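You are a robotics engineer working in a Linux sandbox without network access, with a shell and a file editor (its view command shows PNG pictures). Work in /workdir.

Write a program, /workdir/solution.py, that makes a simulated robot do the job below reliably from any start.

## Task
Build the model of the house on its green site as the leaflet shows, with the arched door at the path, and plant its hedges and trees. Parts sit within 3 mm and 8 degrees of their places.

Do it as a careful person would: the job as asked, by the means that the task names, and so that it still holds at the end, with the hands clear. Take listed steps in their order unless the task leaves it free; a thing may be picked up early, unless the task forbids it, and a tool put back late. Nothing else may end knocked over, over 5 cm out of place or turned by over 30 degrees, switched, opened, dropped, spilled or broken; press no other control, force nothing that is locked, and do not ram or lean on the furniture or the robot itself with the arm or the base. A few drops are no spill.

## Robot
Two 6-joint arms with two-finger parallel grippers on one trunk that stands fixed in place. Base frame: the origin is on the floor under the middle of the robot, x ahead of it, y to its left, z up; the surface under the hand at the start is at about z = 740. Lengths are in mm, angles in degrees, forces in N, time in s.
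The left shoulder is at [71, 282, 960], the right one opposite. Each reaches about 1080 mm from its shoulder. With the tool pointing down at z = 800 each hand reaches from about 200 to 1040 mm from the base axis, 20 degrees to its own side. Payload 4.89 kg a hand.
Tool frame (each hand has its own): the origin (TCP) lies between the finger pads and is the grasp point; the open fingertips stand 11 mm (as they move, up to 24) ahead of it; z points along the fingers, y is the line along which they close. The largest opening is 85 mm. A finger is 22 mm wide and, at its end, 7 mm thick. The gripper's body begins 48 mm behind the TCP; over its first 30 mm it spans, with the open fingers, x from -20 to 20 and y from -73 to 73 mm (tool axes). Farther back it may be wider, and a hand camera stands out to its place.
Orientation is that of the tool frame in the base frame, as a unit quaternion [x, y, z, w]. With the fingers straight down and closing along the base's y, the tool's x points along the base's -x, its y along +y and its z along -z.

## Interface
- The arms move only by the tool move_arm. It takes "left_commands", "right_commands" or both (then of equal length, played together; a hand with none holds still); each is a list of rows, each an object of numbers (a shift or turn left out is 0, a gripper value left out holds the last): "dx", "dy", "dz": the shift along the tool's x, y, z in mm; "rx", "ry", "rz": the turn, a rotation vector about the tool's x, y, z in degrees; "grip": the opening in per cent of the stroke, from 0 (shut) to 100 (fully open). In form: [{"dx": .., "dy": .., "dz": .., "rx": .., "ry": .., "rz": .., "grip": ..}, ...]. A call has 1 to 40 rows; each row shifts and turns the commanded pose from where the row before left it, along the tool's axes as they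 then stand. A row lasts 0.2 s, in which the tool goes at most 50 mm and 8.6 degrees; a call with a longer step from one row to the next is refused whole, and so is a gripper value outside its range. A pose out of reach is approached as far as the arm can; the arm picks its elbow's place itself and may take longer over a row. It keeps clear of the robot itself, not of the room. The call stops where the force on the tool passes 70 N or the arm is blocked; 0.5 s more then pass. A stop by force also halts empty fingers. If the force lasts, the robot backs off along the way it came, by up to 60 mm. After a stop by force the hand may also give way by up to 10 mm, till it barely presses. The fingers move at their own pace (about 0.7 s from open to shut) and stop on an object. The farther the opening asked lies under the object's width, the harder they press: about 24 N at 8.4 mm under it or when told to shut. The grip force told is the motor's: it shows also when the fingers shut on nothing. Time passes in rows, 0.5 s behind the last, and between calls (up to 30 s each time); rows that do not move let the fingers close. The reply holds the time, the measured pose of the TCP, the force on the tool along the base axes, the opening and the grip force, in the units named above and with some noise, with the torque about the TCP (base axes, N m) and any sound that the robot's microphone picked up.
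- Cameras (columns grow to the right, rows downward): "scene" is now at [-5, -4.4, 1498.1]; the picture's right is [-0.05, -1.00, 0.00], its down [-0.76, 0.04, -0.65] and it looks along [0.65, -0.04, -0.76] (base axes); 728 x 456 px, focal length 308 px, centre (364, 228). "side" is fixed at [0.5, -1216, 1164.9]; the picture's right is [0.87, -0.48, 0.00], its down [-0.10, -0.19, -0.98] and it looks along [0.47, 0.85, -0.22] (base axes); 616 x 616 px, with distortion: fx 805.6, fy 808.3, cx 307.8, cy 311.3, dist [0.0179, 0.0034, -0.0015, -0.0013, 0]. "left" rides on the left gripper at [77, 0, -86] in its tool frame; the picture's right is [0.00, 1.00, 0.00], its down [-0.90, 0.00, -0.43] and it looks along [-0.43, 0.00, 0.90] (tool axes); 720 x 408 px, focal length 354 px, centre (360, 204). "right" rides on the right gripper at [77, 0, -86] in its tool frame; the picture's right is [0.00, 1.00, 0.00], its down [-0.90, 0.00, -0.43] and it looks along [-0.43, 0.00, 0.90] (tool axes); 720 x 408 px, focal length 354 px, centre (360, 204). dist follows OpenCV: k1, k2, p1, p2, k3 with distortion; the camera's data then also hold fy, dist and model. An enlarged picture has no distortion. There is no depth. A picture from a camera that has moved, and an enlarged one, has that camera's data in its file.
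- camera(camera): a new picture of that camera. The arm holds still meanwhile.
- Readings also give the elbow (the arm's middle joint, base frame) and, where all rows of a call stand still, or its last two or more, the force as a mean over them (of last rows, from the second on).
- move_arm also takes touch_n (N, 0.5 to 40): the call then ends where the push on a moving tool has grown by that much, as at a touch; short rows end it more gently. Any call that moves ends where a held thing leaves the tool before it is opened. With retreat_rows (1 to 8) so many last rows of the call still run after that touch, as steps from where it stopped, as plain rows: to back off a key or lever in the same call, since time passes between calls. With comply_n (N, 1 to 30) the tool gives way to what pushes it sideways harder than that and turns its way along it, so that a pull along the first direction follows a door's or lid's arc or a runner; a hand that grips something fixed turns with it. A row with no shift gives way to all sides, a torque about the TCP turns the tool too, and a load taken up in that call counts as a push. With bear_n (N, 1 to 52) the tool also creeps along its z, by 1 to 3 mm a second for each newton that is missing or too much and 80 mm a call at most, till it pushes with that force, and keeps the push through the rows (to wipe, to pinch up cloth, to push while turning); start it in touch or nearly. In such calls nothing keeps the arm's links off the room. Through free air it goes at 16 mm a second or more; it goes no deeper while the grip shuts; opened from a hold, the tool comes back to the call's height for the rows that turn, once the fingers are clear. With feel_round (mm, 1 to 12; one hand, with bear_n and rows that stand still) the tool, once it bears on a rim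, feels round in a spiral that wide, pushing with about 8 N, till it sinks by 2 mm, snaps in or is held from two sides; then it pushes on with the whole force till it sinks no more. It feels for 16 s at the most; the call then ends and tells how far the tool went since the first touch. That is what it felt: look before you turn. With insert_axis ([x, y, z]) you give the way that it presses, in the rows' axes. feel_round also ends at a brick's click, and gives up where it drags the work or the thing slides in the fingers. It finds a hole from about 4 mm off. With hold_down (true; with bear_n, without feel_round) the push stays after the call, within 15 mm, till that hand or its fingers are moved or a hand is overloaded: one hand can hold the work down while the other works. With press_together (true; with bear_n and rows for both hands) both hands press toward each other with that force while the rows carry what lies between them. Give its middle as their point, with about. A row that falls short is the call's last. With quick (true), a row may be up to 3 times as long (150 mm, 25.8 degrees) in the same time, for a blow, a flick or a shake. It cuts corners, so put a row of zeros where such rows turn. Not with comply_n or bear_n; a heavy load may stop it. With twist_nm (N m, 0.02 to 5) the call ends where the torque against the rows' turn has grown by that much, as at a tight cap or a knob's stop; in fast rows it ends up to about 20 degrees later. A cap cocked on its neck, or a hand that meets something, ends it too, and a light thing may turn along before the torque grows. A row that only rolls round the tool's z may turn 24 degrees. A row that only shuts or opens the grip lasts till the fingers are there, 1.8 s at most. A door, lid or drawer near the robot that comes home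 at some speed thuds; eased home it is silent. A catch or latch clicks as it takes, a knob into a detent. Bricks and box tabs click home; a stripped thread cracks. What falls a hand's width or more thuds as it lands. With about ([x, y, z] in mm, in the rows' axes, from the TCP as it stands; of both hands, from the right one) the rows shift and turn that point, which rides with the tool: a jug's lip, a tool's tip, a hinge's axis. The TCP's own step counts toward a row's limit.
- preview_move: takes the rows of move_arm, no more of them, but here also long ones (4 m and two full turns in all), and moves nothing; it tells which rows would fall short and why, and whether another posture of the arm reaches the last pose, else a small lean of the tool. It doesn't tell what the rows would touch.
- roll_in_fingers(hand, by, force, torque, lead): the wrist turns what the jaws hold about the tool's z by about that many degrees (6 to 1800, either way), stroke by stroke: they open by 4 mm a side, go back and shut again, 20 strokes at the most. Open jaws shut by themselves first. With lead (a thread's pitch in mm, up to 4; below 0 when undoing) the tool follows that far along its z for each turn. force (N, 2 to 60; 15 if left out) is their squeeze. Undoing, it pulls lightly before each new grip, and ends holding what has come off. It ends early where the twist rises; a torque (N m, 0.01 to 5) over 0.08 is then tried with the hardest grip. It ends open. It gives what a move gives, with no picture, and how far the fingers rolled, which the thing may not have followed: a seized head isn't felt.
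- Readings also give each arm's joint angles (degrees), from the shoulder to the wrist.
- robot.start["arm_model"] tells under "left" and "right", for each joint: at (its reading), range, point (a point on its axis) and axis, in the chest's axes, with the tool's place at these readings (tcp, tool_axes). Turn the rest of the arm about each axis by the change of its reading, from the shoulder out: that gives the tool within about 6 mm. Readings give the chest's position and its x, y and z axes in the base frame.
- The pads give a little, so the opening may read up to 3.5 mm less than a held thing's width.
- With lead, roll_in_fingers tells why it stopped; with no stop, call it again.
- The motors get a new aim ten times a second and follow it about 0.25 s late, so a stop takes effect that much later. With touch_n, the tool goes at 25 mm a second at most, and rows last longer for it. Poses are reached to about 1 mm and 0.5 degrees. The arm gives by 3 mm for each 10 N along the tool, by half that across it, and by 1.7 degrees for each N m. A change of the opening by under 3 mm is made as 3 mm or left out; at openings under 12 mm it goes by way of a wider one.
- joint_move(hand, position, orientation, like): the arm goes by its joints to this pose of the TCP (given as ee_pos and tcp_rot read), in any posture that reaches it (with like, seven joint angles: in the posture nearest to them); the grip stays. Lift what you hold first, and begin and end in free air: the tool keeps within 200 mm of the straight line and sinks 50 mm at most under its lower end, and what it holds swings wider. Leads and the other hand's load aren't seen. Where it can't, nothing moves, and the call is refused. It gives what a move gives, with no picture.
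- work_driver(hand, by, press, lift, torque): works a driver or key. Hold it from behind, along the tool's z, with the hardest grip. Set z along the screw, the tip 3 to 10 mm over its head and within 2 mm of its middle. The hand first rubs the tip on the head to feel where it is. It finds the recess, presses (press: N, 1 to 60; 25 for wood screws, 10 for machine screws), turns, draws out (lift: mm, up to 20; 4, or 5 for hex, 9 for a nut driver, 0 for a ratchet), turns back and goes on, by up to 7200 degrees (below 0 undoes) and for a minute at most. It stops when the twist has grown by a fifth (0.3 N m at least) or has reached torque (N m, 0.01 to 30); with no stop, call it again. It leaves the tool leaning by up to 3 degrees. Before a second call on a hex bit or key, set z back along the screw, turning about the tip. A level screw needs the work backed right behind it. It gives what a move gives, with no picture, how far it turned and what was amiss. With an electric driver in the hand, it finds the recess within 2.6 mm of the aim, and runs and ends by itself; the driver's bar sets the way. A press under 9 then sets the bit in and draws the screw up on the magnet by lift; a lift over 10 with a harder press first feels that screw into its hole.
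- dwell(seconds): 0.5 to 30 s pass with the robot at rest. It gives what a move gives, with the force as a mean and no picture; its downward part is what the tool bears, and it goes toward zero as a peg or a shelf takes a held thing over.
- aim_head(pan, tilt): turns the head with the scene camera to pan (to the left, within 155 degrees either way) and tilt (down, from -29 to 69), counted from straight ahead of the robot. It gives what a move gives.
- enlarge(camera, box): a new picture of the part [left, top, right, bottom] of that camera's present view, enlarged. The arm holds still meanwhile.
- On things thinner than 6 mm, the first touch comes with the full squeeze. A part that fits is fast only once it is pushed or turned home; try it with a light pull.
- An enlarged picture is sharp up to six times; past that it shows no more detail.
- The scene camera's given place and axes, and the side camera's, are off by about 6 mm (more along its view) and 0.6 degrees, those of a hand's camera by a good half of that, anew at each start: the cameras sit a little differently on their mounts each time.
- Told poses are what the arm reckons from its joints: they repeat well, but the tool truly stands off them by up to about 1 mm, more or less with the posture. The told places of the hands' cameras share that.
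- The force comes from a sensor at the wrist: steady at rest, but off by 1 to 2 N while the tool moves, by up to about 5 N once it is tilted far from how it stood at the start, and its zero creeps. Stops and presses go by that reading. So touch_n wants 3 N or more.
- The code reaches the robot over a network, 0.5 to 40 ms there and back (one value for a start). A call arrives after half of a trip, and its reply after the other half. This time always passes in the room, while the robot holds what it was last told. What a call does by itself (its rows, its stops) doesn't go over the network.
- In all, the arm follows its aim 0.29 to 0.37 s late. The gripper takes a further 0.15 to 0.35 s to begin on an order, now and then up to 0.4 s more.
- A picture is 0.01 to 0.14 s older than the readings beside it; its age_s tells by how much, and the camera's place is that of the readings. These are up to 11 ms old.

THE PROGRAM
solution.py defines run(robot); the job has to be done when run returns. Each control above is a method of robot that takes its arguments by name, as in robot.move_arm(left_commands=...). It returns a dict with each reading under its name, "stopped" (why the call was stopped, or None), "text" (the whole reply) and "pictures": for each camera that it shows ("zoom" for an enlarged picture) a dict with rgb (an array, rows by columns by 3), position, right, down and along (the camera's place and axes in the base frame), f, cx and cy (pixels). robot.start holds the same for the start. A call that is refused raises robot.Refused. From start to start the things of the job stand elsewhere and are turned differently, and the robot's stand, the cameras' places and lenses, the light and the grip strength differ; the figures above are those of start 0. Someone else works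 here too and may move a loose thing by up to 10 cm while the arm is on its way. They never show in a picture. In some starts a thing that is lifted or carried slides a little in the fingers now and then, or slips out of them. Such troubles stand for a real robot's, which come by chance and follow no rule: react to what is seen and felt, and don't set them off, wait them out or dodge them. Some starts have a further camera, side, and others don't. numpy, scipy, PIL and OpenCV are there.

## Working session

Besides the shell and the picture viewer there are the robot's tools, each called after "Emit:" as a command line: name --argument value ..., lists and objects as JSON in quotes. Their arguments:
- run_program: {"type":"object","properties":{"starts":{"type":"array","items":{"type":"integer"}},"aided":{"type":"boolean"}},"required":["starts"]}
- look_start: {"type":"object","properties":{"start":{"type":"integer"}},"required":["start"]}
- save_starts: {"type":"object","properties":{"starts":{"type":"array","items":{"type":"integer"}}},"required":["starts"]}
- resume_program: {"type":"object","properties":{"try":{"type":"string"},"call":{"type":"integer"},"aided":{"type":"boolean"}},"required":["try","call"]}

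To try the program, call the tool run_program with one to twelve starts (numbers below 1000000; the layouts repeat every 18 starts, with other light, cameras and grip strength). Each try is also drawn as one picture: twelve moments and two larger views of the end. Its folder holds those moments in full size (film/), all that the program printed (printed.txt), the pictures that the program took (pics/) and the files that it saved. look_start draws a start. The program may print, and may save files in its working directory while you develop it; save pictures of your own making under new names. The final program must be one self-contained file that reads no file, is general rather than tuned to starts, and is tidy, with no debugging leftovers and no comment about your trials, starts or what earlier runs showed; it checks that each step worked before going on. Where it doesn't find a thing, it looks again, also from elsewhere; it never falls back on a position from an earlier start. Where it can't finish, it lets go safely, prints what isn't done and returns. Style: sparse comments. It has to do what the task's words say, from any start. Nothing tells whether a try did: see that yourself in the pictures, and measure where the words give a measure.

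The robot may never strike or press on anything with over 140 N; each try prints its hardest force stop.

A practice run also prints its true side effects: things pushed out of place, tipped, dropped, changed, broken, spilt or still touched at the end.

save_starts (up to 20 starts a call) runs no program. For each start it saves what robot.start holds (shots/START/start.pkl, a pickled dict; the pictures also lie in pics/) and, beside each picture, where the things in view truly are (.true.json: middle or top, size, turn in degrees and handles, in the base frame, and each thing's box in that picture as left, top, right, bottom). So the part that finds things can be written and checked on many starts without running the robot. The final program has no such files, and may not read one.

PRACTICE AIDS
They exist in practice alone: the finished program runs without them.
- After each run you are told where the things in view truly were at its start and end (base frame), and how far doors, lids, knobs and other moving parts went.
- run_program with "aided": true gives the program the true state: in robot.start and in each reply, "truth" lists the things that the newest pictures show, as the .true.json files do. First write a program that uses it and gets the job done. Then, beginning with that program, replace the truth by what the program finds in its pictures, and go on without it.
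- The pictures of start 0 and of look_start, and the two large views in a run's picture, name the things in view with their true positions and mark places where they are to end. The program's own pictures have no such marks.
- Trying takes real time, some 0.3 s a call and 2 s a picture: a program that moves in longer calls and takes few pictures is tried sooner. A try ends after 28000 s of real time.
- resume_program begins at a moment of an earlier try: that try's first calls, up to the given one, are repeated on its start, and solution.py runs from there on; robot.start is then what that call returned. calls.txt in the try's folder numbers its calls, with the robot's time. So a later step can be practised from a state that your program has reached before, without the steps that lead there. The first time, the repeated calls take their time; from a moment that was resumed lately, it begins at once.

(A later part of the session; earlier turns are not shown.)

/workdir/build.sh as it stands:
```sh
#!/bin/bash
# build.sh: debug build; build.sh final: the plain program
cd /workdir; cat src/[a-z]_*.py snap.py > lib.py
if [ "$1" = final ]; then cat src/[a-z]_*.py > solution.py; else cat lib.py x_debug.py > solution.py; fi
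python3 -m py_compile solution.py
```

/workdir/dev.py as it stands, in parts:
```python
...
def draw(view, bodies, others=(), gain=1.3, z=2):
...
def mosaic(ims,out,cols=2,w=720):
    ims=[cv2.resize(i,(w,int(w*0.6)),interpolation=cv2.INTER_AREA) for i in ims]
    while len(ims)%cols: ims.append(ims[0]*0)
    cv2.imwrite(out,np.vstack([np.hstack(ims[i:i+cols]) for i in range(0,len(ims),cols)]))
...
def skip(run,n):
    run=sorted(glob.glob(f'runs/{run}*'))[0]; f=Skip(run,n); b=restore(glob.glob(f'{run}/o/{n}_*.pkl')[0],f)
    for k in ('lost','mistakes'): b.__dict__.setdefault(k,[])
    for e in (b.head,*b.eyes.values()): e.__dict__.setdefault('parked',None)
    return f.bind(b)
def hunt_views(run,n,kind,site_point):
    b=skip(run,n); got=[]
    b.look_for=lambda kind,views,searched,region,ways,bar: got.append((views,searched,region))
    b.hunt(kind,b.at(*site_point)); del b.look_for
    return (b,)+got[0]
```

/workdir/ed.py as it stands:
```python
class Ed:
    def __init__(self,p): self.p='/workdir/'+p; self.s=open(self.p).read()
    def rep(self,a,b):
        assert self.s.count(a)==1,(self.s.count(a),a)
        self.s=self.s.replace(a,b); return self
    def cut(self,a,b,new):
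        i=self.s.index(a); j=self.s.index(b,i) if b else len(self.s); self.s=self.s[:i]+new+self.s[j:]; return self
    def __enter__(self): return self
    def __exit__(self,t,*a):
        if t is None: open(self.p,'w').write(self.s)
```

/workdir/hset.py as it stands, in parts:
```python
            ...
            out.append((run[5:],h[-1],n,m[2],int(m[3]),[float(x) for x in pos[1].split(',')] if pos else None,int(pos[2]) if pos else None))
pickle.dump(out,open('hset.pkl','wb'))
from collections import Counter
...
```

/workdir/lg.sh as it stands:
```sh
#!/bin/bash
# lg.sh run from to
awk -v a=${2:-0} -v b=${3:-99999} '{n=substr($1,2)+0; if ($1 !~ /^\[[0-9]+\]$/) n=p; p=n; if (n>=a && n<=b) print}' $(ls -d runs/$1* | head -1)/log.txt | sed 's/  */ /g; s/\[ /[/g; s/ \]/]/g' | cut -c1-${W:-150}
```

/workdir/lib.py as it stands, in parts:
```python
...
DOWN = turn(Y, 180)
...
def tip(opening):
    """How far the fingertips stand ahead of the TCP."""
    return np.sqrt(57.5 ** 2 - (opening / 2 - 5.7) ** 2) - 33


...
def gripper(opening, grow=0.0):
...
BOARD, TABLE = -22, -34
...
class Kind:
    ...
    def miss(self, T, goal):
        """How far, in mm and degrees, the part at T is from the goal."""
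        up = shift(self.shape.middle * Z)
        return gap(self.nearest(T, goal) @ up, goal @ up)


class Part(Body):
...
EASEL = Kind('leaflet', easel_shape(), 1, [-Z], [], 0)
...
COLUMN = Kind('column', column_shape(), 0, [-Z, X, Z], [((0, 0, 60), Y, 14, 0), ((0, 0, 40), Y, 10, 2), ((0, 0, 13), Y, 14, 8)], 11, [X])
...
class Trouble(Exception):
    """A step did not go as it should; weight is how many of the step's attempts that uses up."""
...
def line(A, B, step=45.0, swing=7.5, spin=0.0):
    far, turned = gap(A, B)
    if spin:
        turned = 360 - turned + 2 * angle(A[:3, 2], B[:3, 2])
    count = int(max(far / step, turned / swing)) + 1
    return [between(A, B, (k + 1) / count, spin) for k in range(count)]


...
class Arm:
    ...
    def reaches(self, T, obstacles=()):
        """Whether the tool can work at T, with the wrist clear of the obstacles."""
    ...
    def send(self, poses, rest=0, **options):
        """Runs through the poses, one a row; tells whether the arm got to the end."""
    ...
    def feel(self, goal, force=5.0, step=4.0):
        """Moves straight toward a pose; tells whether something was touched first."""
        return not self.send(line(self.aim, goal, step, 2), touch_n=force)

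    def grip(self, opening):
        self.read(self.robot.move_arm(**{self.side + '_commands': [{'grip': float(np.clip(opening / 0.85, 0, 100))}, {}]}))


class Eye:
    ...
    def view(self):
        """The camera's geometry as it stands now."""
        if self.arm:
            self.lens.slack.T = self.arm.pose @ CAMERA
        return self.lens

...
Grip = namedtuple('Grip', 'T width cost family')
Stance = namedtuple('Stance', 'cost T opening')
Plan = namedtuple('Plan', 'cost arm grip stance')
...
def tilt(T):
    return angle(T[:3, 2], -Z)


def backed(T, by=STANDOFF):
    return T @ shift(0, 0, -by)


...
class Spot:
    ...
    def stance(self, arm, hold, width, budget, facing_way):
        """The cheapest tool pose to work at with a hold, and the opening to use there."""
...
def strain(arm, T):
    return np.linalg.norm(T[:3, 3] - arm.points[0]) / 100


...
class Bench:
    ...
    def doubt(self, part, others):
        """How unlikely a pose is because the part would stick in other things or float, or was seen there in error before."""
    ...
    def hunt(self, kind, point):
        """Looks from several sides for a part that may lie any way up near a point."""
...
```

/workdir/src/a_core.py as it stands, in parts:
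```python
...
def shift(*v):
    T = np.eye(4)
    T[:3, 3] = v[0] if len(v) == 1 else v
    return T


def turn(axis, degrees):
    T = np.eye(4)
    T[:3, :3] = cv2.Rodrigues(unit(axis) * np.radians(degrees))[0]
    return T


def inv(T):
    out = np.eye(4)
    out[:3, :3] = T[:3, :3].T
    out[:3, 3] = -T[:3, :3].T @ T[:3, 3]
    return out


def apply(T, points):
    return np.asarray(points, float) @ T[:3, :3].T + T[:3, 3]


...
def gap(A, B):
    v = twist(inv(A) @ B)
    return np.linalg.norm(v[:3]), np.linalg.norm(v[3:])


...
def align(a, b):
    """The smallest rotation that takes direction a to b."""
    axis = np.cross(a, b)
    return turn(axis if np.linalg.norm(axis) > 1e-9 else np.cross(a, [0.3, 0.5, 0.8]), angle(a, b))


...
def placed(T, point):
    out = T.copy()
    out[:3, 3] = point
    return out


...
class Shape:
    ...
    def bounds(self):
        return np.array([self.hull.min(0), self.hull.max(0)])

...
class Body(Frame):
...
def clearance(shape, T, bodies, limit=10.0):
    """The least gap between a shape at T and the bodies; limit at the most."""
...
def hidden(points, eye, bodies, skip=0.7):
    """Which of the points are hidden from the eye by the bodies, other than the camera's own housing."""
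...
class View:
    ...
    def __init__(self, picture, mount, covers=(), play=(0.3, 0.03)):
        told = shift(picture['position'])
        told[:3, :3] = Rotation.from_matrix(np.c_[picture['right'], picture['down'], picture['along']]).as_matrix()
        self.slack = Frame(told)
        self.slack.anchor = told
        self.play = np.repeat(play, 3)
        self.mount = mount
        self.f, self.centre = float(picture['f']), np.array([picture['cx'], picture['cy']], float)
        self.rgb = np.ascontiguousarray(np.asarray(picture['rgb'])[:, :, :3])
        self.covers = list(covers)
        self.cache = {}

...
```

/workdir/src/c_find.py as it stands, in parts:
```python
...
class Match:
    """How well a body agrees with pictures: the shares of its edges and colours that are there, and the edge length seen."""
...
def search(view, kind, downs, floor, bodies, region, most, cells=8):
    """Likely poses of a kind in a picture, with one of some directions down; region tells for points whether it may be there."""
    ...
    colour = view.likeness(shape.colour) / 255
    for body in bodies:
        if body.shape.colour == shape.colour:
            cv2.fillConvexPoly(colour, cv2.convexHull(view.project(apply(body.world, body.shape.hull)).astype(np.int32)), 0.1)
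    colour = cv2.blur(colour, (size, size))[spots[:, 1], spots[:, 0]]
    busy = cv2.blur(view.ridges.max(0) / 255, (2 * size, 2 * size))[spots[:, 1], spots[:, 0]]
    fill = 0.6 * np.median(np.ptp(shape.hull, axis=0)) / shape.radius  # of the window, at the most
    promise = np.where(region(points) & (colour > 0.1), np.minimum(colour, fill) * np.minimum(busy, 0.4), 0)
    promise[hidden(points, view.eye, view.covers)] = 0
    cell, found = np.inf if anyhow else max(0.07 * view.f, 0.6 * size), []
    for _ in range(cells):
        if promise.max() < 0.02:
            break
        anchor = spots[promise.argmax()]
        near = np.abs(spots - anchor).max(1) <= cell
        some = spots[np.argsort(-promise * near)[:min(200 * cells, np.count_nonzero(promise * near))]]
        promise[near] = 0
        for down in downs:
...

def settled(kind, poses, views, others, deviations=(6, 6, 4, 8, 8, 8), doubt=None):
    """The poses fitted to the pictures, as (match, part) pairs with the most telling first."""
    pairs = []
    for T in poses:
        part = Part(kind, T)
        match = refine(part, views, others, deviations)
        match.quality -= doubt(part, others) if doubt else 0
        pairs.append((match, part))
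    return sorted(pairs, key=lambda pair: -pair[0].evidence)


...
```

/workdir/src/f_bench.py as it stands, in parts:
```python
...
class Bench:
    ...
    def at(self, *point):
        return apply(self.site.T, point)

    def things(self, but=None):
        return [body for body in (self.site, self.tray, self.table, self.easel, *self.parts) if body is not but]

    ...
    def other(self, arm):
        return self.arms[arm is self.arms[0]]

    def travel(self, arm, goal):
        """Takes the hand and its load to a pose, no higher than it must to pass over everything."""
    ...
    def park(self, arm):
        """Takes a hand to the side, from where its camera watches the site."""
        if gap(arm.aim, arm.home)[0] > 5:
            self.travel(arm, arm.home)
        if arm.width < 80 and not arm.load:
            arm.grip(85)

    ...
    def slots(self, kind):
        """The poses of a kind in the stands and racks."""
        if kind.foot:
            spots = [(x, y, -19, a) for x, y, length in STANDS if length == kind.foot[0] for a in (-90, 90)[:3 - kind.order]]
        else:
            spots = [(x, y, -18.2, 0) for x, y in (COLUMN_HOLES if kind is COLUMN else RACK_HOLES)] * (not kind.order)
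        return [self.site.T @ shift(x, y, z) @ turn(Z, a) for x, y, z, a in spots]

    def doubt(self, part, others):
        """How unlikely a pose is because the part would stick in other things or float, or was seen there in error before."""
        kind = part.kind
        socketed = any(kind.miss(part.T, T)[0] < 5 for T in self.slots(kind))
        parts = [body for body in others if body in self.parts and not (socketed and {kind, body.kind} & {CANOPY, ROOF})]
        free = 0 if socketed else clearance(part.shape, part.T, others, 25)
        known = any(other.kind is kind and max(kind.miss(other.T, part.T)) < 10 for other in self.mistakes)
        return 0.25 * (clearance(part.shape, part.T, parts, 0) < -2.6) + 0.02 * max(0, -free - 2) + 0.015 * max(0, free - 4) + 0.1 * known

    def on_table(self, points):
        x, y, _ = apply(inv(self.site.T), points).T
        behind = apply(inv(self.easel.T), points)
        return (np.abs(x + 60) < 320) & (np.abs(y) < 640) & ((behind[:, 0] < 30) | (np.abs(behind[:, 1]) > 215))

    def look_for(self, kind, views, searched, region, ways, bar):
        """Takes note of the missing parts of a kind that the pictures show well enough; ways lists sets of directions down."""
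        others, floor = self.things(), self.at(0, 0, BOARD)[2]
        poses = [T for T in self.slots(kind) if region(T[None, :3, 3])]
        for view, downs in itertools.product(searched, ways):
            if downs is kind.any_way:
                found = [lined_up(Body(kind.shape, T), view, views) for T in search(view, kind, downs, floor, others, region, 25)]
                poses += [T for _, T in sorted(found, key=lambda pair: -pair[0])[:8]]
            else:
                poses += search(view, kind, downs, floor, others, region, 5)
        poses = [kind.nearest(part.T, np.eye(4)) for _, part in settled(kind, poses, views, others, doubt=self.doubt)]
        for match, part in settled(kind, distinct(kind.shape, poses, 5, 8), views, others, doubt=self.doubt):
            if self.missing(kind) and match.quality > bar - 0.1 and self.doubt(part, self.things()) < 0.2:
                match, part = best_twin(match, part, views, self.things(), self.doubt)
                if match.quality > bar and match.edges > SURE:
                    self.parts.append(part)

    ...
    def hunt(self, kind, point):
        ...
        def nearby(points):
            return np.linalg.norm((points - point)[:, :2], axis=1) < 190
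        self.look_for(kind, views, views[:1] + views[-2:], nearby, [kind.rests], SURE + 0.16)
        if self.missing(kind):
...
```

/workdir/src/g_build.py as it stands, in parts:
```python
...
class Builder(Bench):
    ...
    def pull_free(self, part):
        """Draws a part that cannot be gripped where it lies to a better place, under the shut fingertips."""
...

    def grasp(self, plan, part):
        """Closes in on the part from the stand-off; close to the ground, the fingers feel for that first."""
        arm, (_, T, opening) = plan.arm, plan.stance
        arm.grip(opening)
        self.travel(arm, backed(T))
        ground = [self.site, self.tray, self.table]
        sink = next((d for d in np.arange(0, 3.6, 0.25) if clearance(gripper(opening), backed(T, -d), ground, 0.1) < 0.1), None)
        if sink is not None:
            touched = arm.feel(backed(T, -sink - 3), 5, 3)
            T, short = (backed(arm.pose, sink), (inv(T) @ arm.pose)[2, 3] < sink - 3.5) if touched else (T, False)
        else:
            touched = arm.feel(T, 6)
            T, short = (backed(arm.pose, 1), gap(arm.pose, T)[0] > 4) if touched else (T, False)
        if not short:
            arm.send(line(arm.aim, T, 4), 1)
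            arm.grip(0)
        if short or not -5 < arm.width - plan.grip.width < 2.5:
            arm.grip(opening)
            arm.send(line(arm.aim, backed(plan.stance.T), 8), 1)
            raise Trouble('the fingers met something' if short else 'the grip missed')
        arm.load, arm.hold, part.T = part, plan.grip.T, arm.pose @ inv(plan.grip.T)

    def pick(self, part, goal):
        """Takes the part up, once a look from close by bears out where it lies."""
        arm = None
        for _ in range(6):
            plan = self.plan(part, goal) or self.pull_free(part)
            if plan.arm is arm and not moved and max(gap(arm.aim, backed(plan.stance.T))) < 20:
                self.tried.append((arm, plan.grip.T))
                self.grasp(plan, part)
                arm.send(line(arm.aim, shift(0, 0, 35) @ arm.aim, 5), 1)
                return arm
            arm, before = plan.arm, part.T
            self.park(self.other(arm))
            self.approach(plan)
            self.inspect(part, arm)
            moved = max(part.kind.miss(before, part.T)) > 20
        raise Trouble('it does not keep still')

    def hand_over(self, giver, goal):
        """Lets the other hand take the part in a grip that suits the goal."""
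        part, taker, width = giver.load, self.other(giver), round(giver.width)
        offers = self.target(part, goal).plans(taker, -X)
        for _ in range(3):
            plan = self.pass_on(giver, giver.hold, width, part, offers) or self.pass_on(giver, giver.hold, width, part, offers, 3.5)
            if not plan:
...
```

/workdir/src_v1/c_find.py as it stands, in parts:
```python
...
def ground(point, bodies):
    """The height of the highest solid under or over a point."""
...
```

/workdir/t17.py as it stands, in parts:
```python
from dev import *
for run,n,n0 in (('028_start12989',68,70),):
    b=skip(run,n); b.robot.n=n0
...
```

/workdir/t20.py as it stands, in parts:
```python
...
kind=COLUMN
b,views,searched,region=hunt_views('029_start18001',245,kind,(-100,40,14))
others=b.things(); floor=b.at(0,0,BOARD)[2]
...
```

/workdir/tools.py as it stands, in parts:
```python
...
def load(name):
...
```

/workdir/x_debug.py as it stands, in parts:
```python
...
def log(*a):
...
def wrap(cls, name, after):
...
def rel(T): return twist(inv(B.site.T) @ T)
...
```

```bash
cd /workdir && python3 - <<'E'
from ed import Ed
with Ed('src/f_bench.py') as e:
    e.rep("socketed = any(kind.miss(part.T, T)[0] < 5 for T in self.slots(kind))","socketed = any(min(kind.miss(part.T, T)[0], gap(part.T, T)[0]) < 5 for T in self.slots(kind))")
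    e.rep('''        others, floor = self.things(), self.at(0, 0, BOARD)[2]
        poses = [T for T in self.slots(kind) if region(T[None, :3, 3])]
''','''        others, floor, cells = self.things(), self.at(0, 0, BOARD)[2], 64 // len(searched)
        poses = [T for T in self.slots(kind) if region(T[None, :3, 3])]
        poses += [leaning(kind, T, views, others) for T in poses if kind.foot]
''')
    e.rep("search(view, kind, downs, floor, others, region, 25)]","search(view, kind, downs, floor, others, region, 25, cells)]")
    e.rep("search(view, kind, downs, floor, others, region, 5)\n","search(view, kind, downs, floor, others, region, 5, cells)\n")
with Ed('src/c_find.py') as e:
    e.rep('''def settled(kind,''','''def leaning(kind, slot, views, others):
    """The pose, aslant in a slot, in which a wall matches the pictures best."""
    poses = [slot @ shift(0, 0, abs(lean) / 10) @ turn(X, lean) for lean in range(-36, 37, 3)]
    return max(poses, key=lambda T: Match(Body(kind.shape, T), views, others).evidence)


def settled(kind,''')
with Ed('src/g_build.py') as e:
    e.rep('''    def grasp(self, plan, part):
        """Closes in on the part from the stand-off; close to the ground, the fingers feel for that first."""
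        arm, (_, T, opening) = plan.arm, plan.stance
        arm.grip(opening)
        self.travel(arm, backed(T))
''','''    def grasp(self, plan, part):
        plan.arm.grip(plan.stance.opening)
        self.travel(plan.arm, backed(plan.stance.T))
        self.close_in(plan, part)

    def close_in(self, plan, part):
        """Goes straight to the grip and shuts the fingers; close to the ground, they feel for that first."""
        arm, (_, T, opening) = plan.arm, plan.stance
''')
    e.rep('''    def pick(self, part, goal):
        """Takes the part up, once a look from close by bears out where it lies."""
        arm = None
        for _ in range(6):
            plan = self.plan(part, goal) or self.pull_free(part)
            if plan.arm is arm and not moved and max(gap(arm.aim, backed(plan.stance.T))) < 20:
                self.tried.append((arm, plan.grip.T))
                self.grasp(plan, part)
                arm.send(line(arm.aim, shift(0, 0, 35) @ arm.aim, 5), 1)
                return arm
''','''    def stand_up(self, part):
        """Takes the top edge of a leaning wall between the open fingers, pushes it upright and grips it; gives the arm."""
        if not part.kind.foot or part.T[2, 2] < 0.7:
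            return None
        top, bodies, fork = part.shape.bounds[1] * Z, self.things(part), gripper(22)
        upright = placed(align(part.T[:3, 2], Z) @ part.T, part.T[:3, 3])
        arms = sorted(self.arms, key=lambda arm: strain(arm, part.T))
        for deep, arm, yaw in itertools.product((9, 6, 4, 3), arms, (0, 180)):
            hold = backed(shift(top - 16 * Z) @ turn(Z, yaw) @ DOWN, tip(6))
            T = upright @ hold
            start = backed(placed(T, apply(part.T, top) - deep * Z), tip(22))
            end = placed(T, np.r_[T[:2, 3], start[2, 3]])
            if all(clearance(fork, P, bodies, 1) >= 1 and arm.reaches(P, bodies) for P in (start, *line(start, end, 10), T)):
                self.park(self.other(arm))
                arm.grip(22)
                self.travel(arm, backed(start, 30))
                if arm.feel(start, 4, 3) or arm.feel(end, 10, 3):
                    raise Trouble('the fingers met something')
                self.close_in(Plan(0, arm, Grip(hold, 6, 0, None), Stance(0, T, 22)), part)
                return arm

    def take(self, part, goal):
        """Grips the part, once a look from close by bears out where it lies; gives the arm."""
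        arm = None
        for _ in range(6):
            if not (plan := self.plan(part, goal)):
                return self.stand_up(part) or self.pull_free(part)
            if plan.arm is arm and not moved and max(gap(arm.aim, backed(plan.stance.T))) < 20:
                self.tried.append((arm, plan.grip.T))
                self.grasp(plan, part)
                return arm
''')
    e.rep('''        raise Trouble('it does not keep still')

''','''        raise Trouble('it does not keep still')

    def pick(self, part, goal):
        arm = self.take(part, goal)
        arm.send(line(arm.aim, shift(0, 0, 35) @ arm.aim, 5), 1)
        return arm

''')
E
./build.sh; cat x_debug.py | cut -c1-200 | grep -n -E "resume|wrap|def " | head -40; grep -n "def tip" -A4 src/*.py; grep -n "bounds" src/a_core.py
```

```text
5:def log(*a):
10:    def __init__(self, robot):
14:    def keep(self, r):
17:    def __getattr__(self, name):
18:        def call(**k):
23:def wrap(cls, name, after):
25:    def g(self, *a, **k):
28:def rel(T): return twist(inv(B.site.T) @ T)
30:def true_miss(part):
36:def after_send(a, ok, t, poses, rest=0, **o):
39:wrap(Arm, 'send', after_send)
40:wrap(Arm, 'grip', lambda a, r, t, o: log('  grip', o, a.width, a.force, a.reply['stopped'] or ''))
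41:wrap(Bench, 'calibrate', lambda b, r, t: log('CAL', f'{t:.0f}s', twist(b.site.T).round(2).tolist(), 'easel', rel(b.easel.T), *[twist(e.mount.T) for e in (b.head, *b.eyes.values())]))
42:def after_survey(b, r, t, hands):
46:wrap(Bench, 'survey', after_survey)
47:wrap(Bench, 'inspect', lambda b, r, t, p, a: log(' inspect', f'{t:.0f}s', rel(p.T), true_miss(p)))
48:def show(p): return p and f'{p.arm.side} {p.cost:.1f} {apply(p.grip.T, Z * tip(p.grip.width))} w{p.grip.width} stance {p.stance.cost:.1f} t{tilt(p.stance.T):.0f} o{p.stance.opening}'
49:wrap(Builder, 'plan', lambda b, p, t, *a: log(' plan', f'{t:.0f}s', show(p)))
50:wrap(Builder, 'pass_on', lambda b, p, t, *a: p and log(' relay', f'{t:.0f}s', show(p), rel(p.stance.T)[:3]))
51:wrap(Builder, 'way_out', lambda b, r, t, p: log('WAY OUT', f'{t:.0f}s', *[m[:2] for m in r[:4]]))
52:wrap(Builder, 'askew', lambda b, r, t, n, v: log(' askew', n, round(r, 1)))
53:wrap(Builder, 'straighten', lambda b, r, t, n: log('STRAIGHTEN', n))
54:wrap(Builder, 'put_down', lambda b, p, t, *a: log('PUT DOWN'))
55:def after_hunt(b, r, t, kind, point):
58:wrap(Bench, 'hunt', after_hunt)
59:wrap(Bench, 'measure', lambda b, m, t, p, poses, fr, dv, s, views: log(' measure', f'{m.edges:.2f}/{m.colours:.2f}', len(views), rel(p.T), rel(s.T) if s is not b.site else '', true_miss(p)))
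61:def slat_shift(*a):
64:def vo(self, *a, **k):
68:def drawn(name, part):
70:    def g(self, *a):
78:def ml(self, arm, *a):
82:def co(self, number):
91:def init(self, robot):
96:def run(robot):
99:        if os.path.exists('/workdir/resume.txt'):
101:            name = open('/workdir/resume.txt').read().strip(); Tap.n = int(name.split('/')[-1].split('_')[0])
src/b_models.py:9:def tip(opening):
src/b_models.py-10-    """How far the fingertips stand ahead of the TCP."""
src/b_models.py-11-    return np.sqrt(57.5 ** 2 - (opening / 2 - 5.7) ** 2) - 33
src/b_models.py-12-
src/b_models.py-13-
220:    def bounds(self):
225:        return self.bounds.mean(0)
245:        points = points[(np.abs(points - self.middle) < self.bounds[1] - self.middle + max(limit, 0)).all(1)]
268:        hull, (low, high) = apply(to_other, shape.hull), other.bounds
```

```bash
cd /workdir && python3 - <<'E'
from ed import Ed
with Ed('src/g_build.py') as e:
    e.rep("top, bodies, fork = part.shape.bounds[1] * Z, self.things(part), gripper(22)","top, bodies, width = part.shape.bounds[1] * Z, self.things(part), part.kind.foot[1]")
    e.rep("        arms = sorted(self.arms, key=lambda arm: strain(arm, part.T))\n        for deep,","        arms, opening = sorted(self.arms, key=lambda arm: strain(arm, part.T)), width + 16\n        for deep,")
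    e.rep("@ DOWN, tip(6))","@ DOWN, tip(width))")
    e.rep("- deep * Z), tip(22))","- deep * Z), tip(opening))")
    e.rep("if all(clearance(fork, P, bodies, 1) >= 1 and arm.reaches(P, bodies) for P in (start, *line(start, end, 10), T)):","if all(clearance(gripper(opening), P, bodies, 1) >= 1 and arm.reaches(P, bodies) for P in (start, *line(start, end, 10), T)):")
    e.rep("arm.grip(22)","arm.grip(opening)")
    e.rep("Grip(hold, 6, 0, None), Stance(0, T, 22))","Grip(hold, width, 0, None), Stance(0, T, opening))")
with Ed('x_debug.py') as e:
    e.rep("wrap(Builder, 'put_down'","wrap(Builder, 'stand_up', lambda b, r, t, p: log('STAND UP', bool(r), rel(p.T)))\nwrap(Builder, 'put_down'")
E
./build.sh; sed -n '/^def run/,$p' x_debug.py; echo /workdir/runs/029_start54004/o/153_step.pkl > resume.txt; echo 3 > stop.txt
```

```text
def run(robot):
    t = time.time()
    try:
        if os.path.exists('/workdir/resume.txt'):
            global B
            name = open('/workdir/resume.txt').read().strip(); Tap.n = int(name.split('/')[-1].split('_')[0])
            B = restore(name, Tap(robot)); B.assemble()
        else: _run(Tap(robot))
    except Exception:
        log(traceback.format_exc()); print(traceback.format_exc()[-600:])
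    print(f'{time.time() - t:.0f}s real, cpu {time.process_time():.0f}, {Tap.n} calls, placed', len(B.placed))
```

Emit:
resume_program --try "029_start54004" --call 153

```text
start 54004: the program ran to its end; ended at 535 s after 101 calls; force stops 0; side effects: none; picture: runs/030_start54004/film.png
truly, at the start (base frame, mm): arched wall middle [863.0, 292.0, 788.0], turned -90.0 degrees; stone wall middle [820.0, 292.0, 788.0], turned -90.0 degrees; long slatted wall middle [777.0, 292.0, 782.0], turned -90.0 degrees; long slatted wall middle [734.0, 292.0, 782.0], turned -90.0 degrees; short white wall middle [863.0, 434.0, 788.0], turned -90.0 degrees; tall glazed wall middle [820.0, 434.0, 788.0], turned -90.0 degrees; short slatted wall middle [777.0, 434.0, 782.0], turned -90.0 degrees; low glazed wall middle [734.0, 434.0, 782.0], turned -90.0 degrees; partition middle [691.0, 434.0, 784.0], turned -90.0 degrees; staircase middle [568.0, 176.0, 779.0], turned -107.0 degrees; porch column middle [615.0, 456.0, 790.0], turned -90.0 degrees; porch column middle [615.0, 404.0, 790.0], turned -90.0 degrees; canopy floor middle [796.0, -241.0, 777.0], turned 12.0 degrees; flat roof middle [630.0, -222.0, 768.0], turned -90.0 degrees; chimney middle [660.0, 402.0, 774.0], turned 128.0 degrees; hedge middle [575.0, 108.0, 764.0], turned -7.0 degrees
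truly, at the end (base frame, mm): arched wall middle [749.0, 50.0, 799.0], turned -90.0 degrees; stone wall middle [851.0, 50.0, 799.0], turned 90.0 degrees; long slatted wall middle [777.0, 292.0, 782.0], turned -90.0 degrees; long slatted wall middle [734.0, 292.0, 782.0], turned -90.0 degrees; short white wall middle [863.0, 434.0, 788.0], turned -90.0 degrees; tall glazed wall middle [820.0, 434.0, 788.0], turned -90.0 degrees; short slatted wall middle [777.0, 434.0, 782.0], turned -90.0 degrees; low glazed wall middle [734.0, 434.0, 782.0], turned -90.0 degrees; partition middle [800.0, 32.0, 795.0], turned 0.0 degrees; staircase middle [800.0, 88.0, 795.0], turned -90.0 degrees; porch column middle [615.0, 456.0, 790.0], turned -90.0 degrees; porch column middle [615.0, 404.0, 790.0], turned -90.0 degrees; canopy floor middle [796.0, -241.0, 777.0], turned 12.0 degrees; flat roof middle [630.0, -222.0, 768.0], turned -90.0 degrees; chimney middle [660.0, 402.0, 774.0], turned 128.0 degrees; hedge middle [575.0, 108.0, 764.0], turned -7.0 degrees
stone wall: it sits badly in the fingers
Traceback (most recent call last):
  File "solution.py", line 2402, in run
    B = restore(name, Tap(robot)); B.assemble()
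                                   ~~~~~~~~~~^^
  File "solution.py", line 2238, in assemble
    self.carry_out(todo[0])
    ~~~~~~~~~~~~~~^^^^^^^^^
  File "solution.py", line 2387, in co
    if os.path.exists('/workdir/stop.txt') and number >= int(open('/workdir/stop.txt').read()): log('DONE', number); raise SystemError
                                                                                                                     ^^^^^^^^^^^^^^^^^
SystemError

205s real, cpu 98, 254 calls, placed 4
```

```bash
cd /workdir && W=140 ./lg.sh 030_start54004 165 225 | cut -c1-140
```

```text
[166] send r 13 miss [-0.9 -0.1 0.5] [-0.1 -0.1 -0.4] F [1.2 0.2 0.5] T [-8 20 8] w 85.0 
[166] SURVEY 48s missing []
[166] plan 7s None
[167] grip 22 21.8 [-0.6 0. -1.6] 
[168] send l 27 miss [-0.7 -0.6 -0.9] [-0.1 0.1 -0.3] F [-0.4 0.5 0.6] T [-7 -6 0] w 21.8 
[169] send l 10 4 miss [-0.1 -0.4 0.5] [-0.1 0.1 0.1] F [-0.6 0.4 0.3] T [-5 -7 1] w 21.8 
[170] send l 10 10 miss [-0.6 -0.4 0.3] [-0.1 0.1 0.1] F [-0.6 0.2 0.3] T [-4 -7 -2] w 21.8 
[171] send l 1 6 miss [-0.6 -0.7 0.4] [-0.1 0.1 0.1] F [-0.9 0.1 0.3] T [-4 -10 -1] w 21.8 
[172] send l 1 miss [-0.6 -0.6 0.4] [-0.1 0.1 0.1] F [-0.7 0.3 0.3] T [-5 -8 -1] w 21.8 
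[173] grip 0 5.9 [-1.5 0.2 0.3] 
[173] STAND UP True [20.7 240.8 -14.6 0.1 0.3 89.8]
[174] send l 8 miss [-0.3 -0.5 0.2] [-0.1 0.1 0.1] F [-0.8 0.4 -0.4] T [-6 -10 -5] w 5.9 
[174] TROUBLE it sits badly in the fingers
[175] send l 14 miss [-0.3 0.4 0.5] [-0.1 0.1 0.] F [-0.3 0.6 0.] T [-9 -4 -2] w 5.9 
[176] send l 40 4 miss [0.2 -0.2 90.7] [-0. 0. 0.] F [-0.5 0.7 1.] T [-12 -5 -1] w 5.9 STOP the force on the tool changed by as much as was 
[177] grip 22 21.8 [-0.4 0.7 0.3] 
[178] send l 8 miss [-0.2 0.1 0.7] [0. 0. 0.] F [-0.7 0.7 -0.1] T [-8 -9 -3] w 21.8 
[178] PUT DOWN
[179] send l 11 20 miss [-0.6 -0.6 -0.8] [0. 0. 0.] F [-0.8 0.7 -0.4] T [-10 -11 -4] w 21.8 
[180] send l 24 miss [0.2 -1.2 -0.1] [0. -0.2 -0.2] F [0.1 0.3 -1.3] T [-14 -4 -5] w 21.8 
[181] grip 85 84.6 [-0.1 0.3 -1.2] 
[185] send l 14 miss [-0.3 -0.4 -0.1] [0.3 -0.3 -0.1] F [-0.9 0.5 0.9] T [-7 -15 -2] w 84.6 
[187] send l 15 miss [-1. -0.2 -0.7] [-0.2 0.1 0.2] F [-0.5 0.4 0.] T [-6 -6 -3] w 84.6 
[189] send l 6 miss [0.3 0.1 -0.1] [0.1 0.2 -0.1] F [-0.2 0.3 -1.5] T [-13 -6 -2] w 84.6 
[189] HUNT 20s stone wall missing 0 (array([-100.1, 241. , 11.]), 0, '')
[192] SURVEY 2s missing []
[192] STEP 2 stone wall
[192] plan 0s left 9.5 [-3.6 0. 39.5] w6 stance 1.2 t15 o16
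[193] send l 9 miss [0.1 -0.4 -0.2] [0.3 0.2 0.1] F [-0.3 0.7 1.] T [-14 -1 0] w 84.6 
[196] inspect 1s [-99.9 241. -22. -0.1 -0. 89.7] 
[196] plan 0s left 9.0 [-3.6 0. 39.5] w6 stance 0.7 t15 o16
[197] grip 16 15.6 [-0.3 0.8 1.] 
[198] send l 3 miss [0. -0.1 -0.3] [-0.2 0.2 0.2] F [-0.4 1. 0.8] T [-17 -3 -2] w 15.6 
[199] send l 15 6 miss [0.4 0.6 0.4] [-0.2 -0.2 -0.3] F [-1.2 0.5 1.3] T [-10 -13 -2] w 15.6 
[200] send l 1 miss [0.4 0.4 0.5] [-0.2 -0.2 -0.3] F [-1. 0.4 1.3] T [-8 -12 -1] w 15.6 
[201] grip 0 5.9 [-1.3 0.4 1.3] 
[202] send l 7 miss [0.2 0.5 0.3] [-0.2 -0.2 -0.3] F [-0.3 1.2 0.7] T [-19 -1 -3] w 5.9 
[204] send l 44 miss [-0.6 -0. 1.1] [-0.3 -0.2 -0.2] F [-0.8 -0.1 0.] T [3 -11 4] w 5.9 
[207] measure 0.97/0.90 3 [52.2 0.5 25.5 -0.9 -0.1 89.9] 
[207] in hand [-1.2 -1.1 0.3 0.5 0.2 0.] 
[208] send l 10 14 miss [0.1 -0.6 0.2] [-0. 0. 0.2] F [-0.5 0.2 -0.5] T [-5 -7 2] w 5.9 
[209] send l 3 14 miss [0. 0.1 0.7] [-0.1 -0.1 0.2] F [-0.7 0.1 -0.1] T [-8 -7 0] w 5.9 
[210] send l 2 14 miss [1. 0.4 0.6] [-0. -0.3 0.4] F [1.6 1. -0.2] T [-12 -16 10] w 5.9 
[211] send l 10 14 miss [0.4 -0.2 0.4] [-0.1 -0.2 0.2] F [2.6 -0.5 0.5] T [-20 -36 8] w 5.9 
[212] send l 3 14 miss [0.4 0.6 -0.] [0.2 -0.1 0.1] F [0.2 2.3 -0.2] T [2 -11 2] w 5.9 
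[213] send l 4 14 miss [0.6 0.2 -0.] [0.3 -0.3 0.1] F [-0.3 1.1 -0.8] T [4 -5 -1] w 5.9 
[214] send l 3 8 miss [0.2 0.2 1.4] [0.1 -0.2 0.1] F [-1.1 0.3 2.1] T [-13 -10 2] w 5.9 
[217] measure 0.97/0.83 3 [51.3 0.1 -8.2 -0.1 -0.1 90.] 
[217] in hand [0. 0. 0.1 -0.1 0.1 0.] 
[218] send l 1 miss [0.3 0.1 -0.1] [0.2 -0.3 0.2] F [-0.8 0. 0.1] T [-10 -13 3] w 5.9 
[219] grip 14 14.0 [-0.5 0. -0.3] 
[220] send l 8 miss [0. 0. 0.5] [0.1 -0.2 0.1] F [-0.7 0.5 -0.1] T [-7 -10 0] w 14.0 
[223] measure 0.93/0.90 3 [51.4 -0. -8.2 -0.3 -0.2 90.1] 
[223] DONE 2 [0.3 0.4]
[223] STEP 3 arched wall
[223] plan 1s left 8.7 [0. 0. 39.] w6 stance -0.2 t0 o16
[224] grip 85 85.0 [-0.8 0.7 -0.2] 
[225] send l 8 miss [-0.6 0.7 1.3] [0. 0.1 -0.] F [-0.9 0.6 0.6] T [-9 -11 -3] w 85.0 
```

```bash
cd /workdir && rm -f resume.txt stop.txt && cat > hreg.py <<'E'
import os; os.environ['OMP_NUM_THREADS']=os.environ['OPENBLAS_NUM_THREADS']='1'
from dev import *
cv2.setNumThreads(1)
H=pickle.load(open('hset.pkl','rb'))
K={k.name:k for k in globals().values() if isinstance(k,Kind)}
known={'029_start18001':[-126.6,33.4,6],'029_start54004':[8.6,242,14.5],'028_start4101':[19.4,242.6,13.9],'028_start12989':[-261.2,412.8,0.9]}
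cases=[h for h in H if not h[4]]+[h for h in H if h[4] and h[0] in known and h[1]<390 and not (h[0].endswith('54004') and h[1]>230)]+[h for h in H if h[4] and h[0]=='026_start29']
sel=sys.argv[3:] 
for run,n,end,name,miss,pos,tl in cases[int(sys.argv[1])::int(sys.argv[2])]:
    if sel and not any(s in f'{run}/{n}/{name}' for s in sel): continue
    try:
        b=skip(run,n); f=b.robot
        last=max(i for i in f.files if i<=end and 'zoom' not in f.files[i]); pic=list(f.R[last]['pictures'].values())[0]
        eye,al=np.array(pic['position']),np.array(pic['along']); point=eye+al*(b.at(0,0,0)[2]-eye[2])/al[2]
        kind=K[name]; before=list(b.parts); t=time.time(); b.hunt(kind,point)
        new=[p for p in b.parts if p not in before]; want=np.array(pos or known.get(run,[0,0,0]),float)
        loc=lambda p:apply(inv(b.site.T),p)
        rng=np.linalg.norm((loc(point)-want)[:2])
        print(run[:3],run[9:],n,name,'was','miss' if miss else tl,f'range {rng:.0f} {time.time()-t:.0f}s ->',[(int(np.linalg.norm(loc(p.middle)-want)),round(tilt(p.T@DOWN))) for p in new],flush=True)
    except Exception as e: print(run,n,'ERR',repr(e)[:80],flush=True)
E
(python3 hreg.py 0 2 > h0.txt 2>&1 &) ; timeout 575 python3 hreg.py 1 2 > h1.txt 2>&1 & sleep 1; kill $! ; (python3 hreg.py 1 2 > h1.txt 2>&1 &); sleep 560; cat h0.txt h1.txt | wc -l
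```

```text
34
```

```bash
cd /workdir && for i in $(seq 57); do pgrep -f hreg.py >/dev/null || break; sleep 10; done; cat h0.txt h1.txt | sort | cut -c1-90; pgrep -f hreg.py
```

```text
023 13 534 round tree was 1 range 1 6s -> [(0, 1)]
023 13 561 round tree was 76 range 52 17s -> [(0, 76)]
023 13 648 hedge was 88 range 22 21s -> [(0, 88)]
023 15 525 chimney was 1 range 70 5s -> [(0, 1)]
023 15 53 partition was 90 range 40 72s -> [(0, 90)]
023 17 488 roof was 0 range 4 10s -> [(0, 0)]
023 8 286 canopy floor was 0 range 30 16s -> [(0, 0)]
023 8 490 roof was 0 range 33 10s -> [(0, 0)]
023 8 601 round tree was 77 range 134 16s -> [(0, 77)]
025 18 169 tall glazed wall was 0 range 1 12s -> [(0, 0)]
025 21 255 column was 89 range 15 27s -> [(0, 90)]
025 21 432 low glazed wall was 0 range 1 18s -> [(0, 0)]
025 21 663 hedge was 87 range 25 19s -> [(0, 87)]
025 22 450 roof was 0 range 2 59s -> [(0, 0)]
025 25 201 short white wall was 90 range 78 15s -> [(0, 90)]
025 25 220 short white wall was 90 range 4 69s -> [(0, 90)]
025 27 297 canopy floor was 0 range 2 17s -> [(0, 0)]
025 27 649 hedge was 0 range 4 25s -> [(0, 0)]
026 20001 381 low glazed wall was 0 range 102 19s -> [(0, 0)]
026 20001 405 low glazed wall was 38 range 83 70s -> [(0, 38)]
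026 30 349 long slatted wall was 9 range 4 18s -> [(0, 9)]
026 30 476 roof was 0 range 2 10s -> [(0, 0)]
026 34 112 stone wall was 9 range 4 17s -> [(0, 9)]
027_start34 556 ERR IndexError('list index out of range')
028 1000 251 short white wall was 0 range 80 62s -> [(0, 0)]
028 1000 54 partition was 90 range 64 12s -> [(0, 90)]
028 1000 619 round tree was 96 range 9 14s -> [(0, 96)]
028 1000 650 round tree was 77 range 4 22s -> [(0, 77)]
028 11878 580 round tree was 76 range 48 15s -> [(0, 76)]
028 12989 107 staircase was 16 range 130 204s -> [(0, 16)]
028 12989 91 staircase was miss range 206 176s -> []
028 14100 54 partition was 90 range 11 12s -> [(0, 90)]
028 4101 112 stone wall was miss range 47 73s -> [(0, 6)]
028 4101 130 stone wall was 7 range 1 21s -> [(0, 7)]
028 8545 305 canopy floor was 0 range 1 13s -> [(0, 0)]
028 9656 85 staircase was 89 range 33 238s -> [(0, 89)]
029 18001 258 column was miss range 136 27s -> []
029 18001 318 column was miss range 206 31s -> []
029 18001 334 column was miss range 448 31s -> []
029 18001 348 column was miss range 189 33s -> []
029 18001 364 column was miss range 333 32s -> []
029 18001 379 column was miss range 546 29s -> []
029 18001 532 column was 88 range 190 35s -> [(3, 87)]
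029 54004 166 stone wall was miss range 222 80s -> []
029 54004 198 stone wall was miss range 158 86s -> [(0, 24)]
029 54004 214 stone wall was miss range 286 74s -> []
029 54004 228 stone wall was miss range 246 76s -> []
029 72007 140 arched wall was 0 range 2 32s -> [(0, 0)]
10028
```

```bash
cd /workdir && for i in $(seq 57); do pgrep -f hreg.py >/dev/null || break; sleep 10; done; tail -n 13 h0.txt | cut -c1-90; pgrep -f hreg.py; cat > t22.py <<'E'
from dev import *
kind=COLUMN
def rec(run,n,end):
    b=skip(run,n); f=b.robot
    last=max(i for i in f.files if i<=end and 'zoom' not in f.files[i]); pic=list(f.R[last]['pictures'].values())[0]
    eye,al=np.array(pic['position']),np.array(pic['along']); return apply(inv(b.site.T),eye+al*(b.at(0,0,0)[2]-eye[2])/al[2])
pt=rec('029_start18001',258,266); print(pt)
b,views,searched,region=hunt_views('029_start18001',258,kind,pt)
others=b.things(); floor=b.at(0,0,BOARD)[2]
R=np.eye(4); R[:3,:3]=Rotation.from_rotvec([87,2.6,3.2],degrees=True).as_matrix()
T=b.site.T@placed(R,[-128.9,71.3,3.4])
m,p=settled(kind,[T],views,others,doubt=b.doubt)[0]; true=p.middle
print('T',round(m.quality,2),round(m.edges,2),round(m.colours,2),round(b.doubt(p,others),2),[(float(round(Match(p,[v],others).edges,2)),float(round(Match(p,[v],others).colours,2))) for v in views])
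for v in searched:
  for downs,most in ((kind.rests,5),(kind.any_way,25)):
    P=search(v,kind,downs,floor,others,region,most,21)
    print([int(np.linalg.norm(Part(kind,T).middle-true)) for T in P])
E
python3 t22.py
```

```text
029 72007 140 arched wall was 0 range 2 32s -> [(0, 0)]
028 12989 91 staircase was miss range 206 176s -> []
028 4101 112 stone wall was miss range 47 73s -> [(0, 6)]
029 18001 258 column was miss range 136 27s -> []
029 18001 318 column was miss range 206 31s -> []
029 18001 334 column was miss range 448 31s -> []
029 18001 348 column was miss range 189 33s -> []
029 18001 364 column was miss range 333 32s -> []
029 18001 379 column was miss range 546 29s -> []
029 54004 166 stone wall was miss range 222 80s -> []
029 54004 198 stone wall was miss range 158 86s -> [(0, 24)]
029 54004 214 stone wall was miss range 286 74s -> []
029 54004 228 stone wall was miss range 246 76s -> []
10028
Still running in the background as job /tmp/bash_jobs.1000/310b07d26870 (pid 10293).
```

```bash
cd /workdir && sleep 45; cat /tmp/bash_jobs.1000/310b07d26870/stdout | tail -8 | cut -c1-130; tail -n 12 h1.txt | cut -c1-90; pgrep -f hreg.py
```

```text
[ -2.19 -20.62   0.  ]
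T 0.83 0.83 0.87 0.01 [(0.85, 0.76), (0.8, 0.93), (0.83, 0.89), (0.85, 0.95), (0.81, 0.85)]
[275, 312, 275, 299, 300]
[135, 34, 148, 314, 33, 140, 136, 308, 35, 31, 20, 2, 16, 23, 130, 308, 267, 243, 308, 264, 124, 315, 300, 289, 151]
[112, 309, 292, 112, 120]
[34, 263, 28, 13, 40, 31, 134, 304, 103, 238, 307, 250, 34, 250, 290, 128, 28, 282, 312, 32, 133, 26, 128, 32, 10]
[274, 270, 273, 283, 323]
[163, 252, 262, 266, 266, 318, 261, 263, 275, 319, 253, 104, 272, 275, 262, 277, 252, 253, 254, 322, 315, 257, 253, 323, 268]
028 12989 107 staircase was 16 range 130 204s -> [(0, 16)]
028 4101 130 stone wall was 7 range 1 21s -> [(0, 7)]
028 9656 85 staircase was 89 range 33 238s -> [(0, 89)]
029 54004 88 staircase was 0 range 2 235s -> [(0, 0)]
028 12989 83 staircase was miss range 428 230s -> []
028 12989 99 staircase was miss range 660 206s -> []
029 18001 245 column was miss range 40 32s -> [(3, 87)]
029 18001 310 column was miss range 41 36s -> [(3, 86)]
029 18001 326 column was miss range 277 30s -> []
029 18001 341 column was miss range 516 31s -> []
029 18001 356 column was miss range 279 33s -> []
029 18001 372 column was miss range 483 28s -> []
10028
```

```bash
cd /workdir && pkill -f hreg.py; python3 - <<'E'
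from ed import Ed
with Ed('src/f_bench.py') as e:
    e.rep("            return np.linalg.norm((points - point)[:, :2], axis=1) < 190\n","            return (np.linalg.norm((points - point)[:, :2], axis=1) < 190) & self.on_table(points)\n")
E
./build.sh; (python3 hreg.py 0 1 026_start29 > h0.txt 2>&1 &); python3 t22.py | cut -c1-130; python3 hreg.py 0 1 18001/258 54004/140 54004/190; cat h0.txt
```

```text
[ -2.19 -20.62   0.  ]
T 0.83 0.83 0.87 0.01 [(0.85, 0.76), (0.8, 0.93), (0.83, 0.89), (0.85, 0.95), (0.81, 0.85)]
[275, 312, 275, 299, 300]
[135, 34, 148, 314, 33, 140, 136, 308, 35, 31, 20, 2, 16, 23, 130, 308, 267, 243, 308, 264, 124, 315, 300, 289, 151]
[112, 309, 292, 112, 120]
[34, 263, 28, 40, 31, 134, 15, 304, 103, 238, 307, 250, 34, 250, 290, 128, 97, 28, 34, 282, 312, 32, 133, 26, 128]
[274, 270, 273, 283, 323]
[163, 252, 262, 266, 266, 318, 261, 263, 275, 319, 253, 104, 272, 275, 262, 277, 252, 253, 254, 322, 315, 257, 253, 323, 268]
029 18001 258 column was miss range 136 30s -> []
029 54004 140 stone wall was miss range 13 16s -> [(0, 24)]
029 54004 190 stone wall was miss range 288 70s -> []
026 29 430 short slatted wall was miss range 66 14s -> [(110, 0)]
```

```bash
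cd /workdir && cat >> t22.py <<'E'
print(apply(inv(b.site.T),b.easel.T[:3,3]))
ims=[]
for v in searched:
    P=search(v,kind,kind.rests,floor,others,region,5,21)
    print([apply(inv(b.site.T),Part(kind,T).middle).round().tolist() for T in P])
    ims.append(draw(v,[Part(kind,T) for T in P]))
mosaic(ims,'v/a.jpg',3,640)
E
python3 t22.py | tail -4
```

```text
[121.82  60.93 -35.78]
[[126.0, 143.0, -21.0], [129.0, -142.0, -21.0], [126.0, 143.0, -21.0], [129.0, -117.0, -21.0], [128.0, -121.0, -23.0]]
[[-30.0, -20.0, 5.0], [114.0, -155.0, -29.0], [104.0, -140.0, -29.0], [-34.0, -26.0, 5.0], [-28.0, -27.0, 32.0]]
[[137.0, 113.0, -3.0], [125.0, 130.0, -21.0], [130.0, 131.0, -15.0], [119.0, 173.0, -29.0], [146.0, -136.0, 13.0]]
```

View /workdir/v/a.jpg

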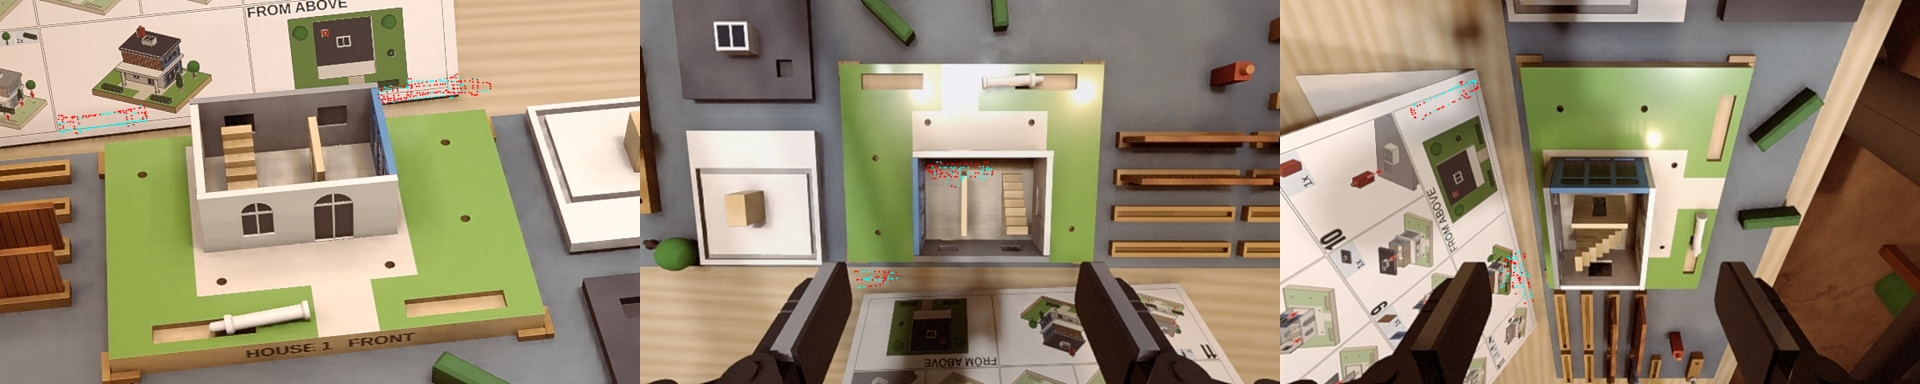

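```bash
cd /workdir && python3 - <<'E'
from ed import Ed
with Ed('src/f_bench.py') as e:
    e.rep("            return (np.linalg.norm((points - point)[:, :2], axis=1) < 190) & self.on_table(points)\n","            return np.linalg.norm((points - point)[:, :2], axis=1) < 190\n")
    e.rep("search(view, kind, downs, floor, others, region, 5, cells)\n","search(view, kind, downs, floor, others, region, 2 + cells // 3, cells)\n")
with Ed('src/c_find.py') as e:
    e.rep("    promise[hidden(points, view.eye, view.covers)] = 0\n",
          "    leaflet = [body for body in bodies if body.shape is EASEL.shape]\n"
          "    promise[hidden(points, view.eye, view.covers) | hidden(view.ground(spots, floor - 25), view.eye, leaflet)] = 0\n")
E
./build.sh; sed -i 's/(kind.rests,5)/(kind.rests,9)/' t22.py; python3 t22.py | head -8 | cut -c1-130; python3 hreg.py 0 1 18001/258 18001/245 18001/310
```

```text
[ -2.19 -20.62   0.  ]
T 0.83 0.83 0.87 0.01 [(0.85, 0.76), (0.8, 0.93), (0.83, 0.89), (0.85, 0.95), (0.81, 0.85)]
[69, 67, 341, 2, 90, 334, 10, 302, 93]
[135, 34, 148, 33, 140, 136, 35, 31, 338, 20, 2, 16, 23, 130, 124, 315, 24, 335, 151, 7, 133, 148, 141, 315, 135]
[112, 309, 292, 112, 120, 127, 130, 311, 297]
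[34, 263, 28, 40, 31, 134, 304, 103, 238, 307, 34, 290, 286, 128, 97, 34, 312, 32, 133, 27, 31, 280, 26, 128, 32]
[280, 280, 255, 260, 265, 288, 306, 173, 250]
[166, 319, 249, 319, 260, 272, 254, 315, 241, 256, 150, 260, 318, 238, 317, 252, 253, 40, 318, 320, 45, 311, 318, 268, 240]
029 18001 245 column was miss range 40 36s -> [(3, 87)]
029 18001 258 column was miss range 136 40s -> [(3, 86)]
029 18001 310 column was miss range 41 42s -> [(3, 86)]
```

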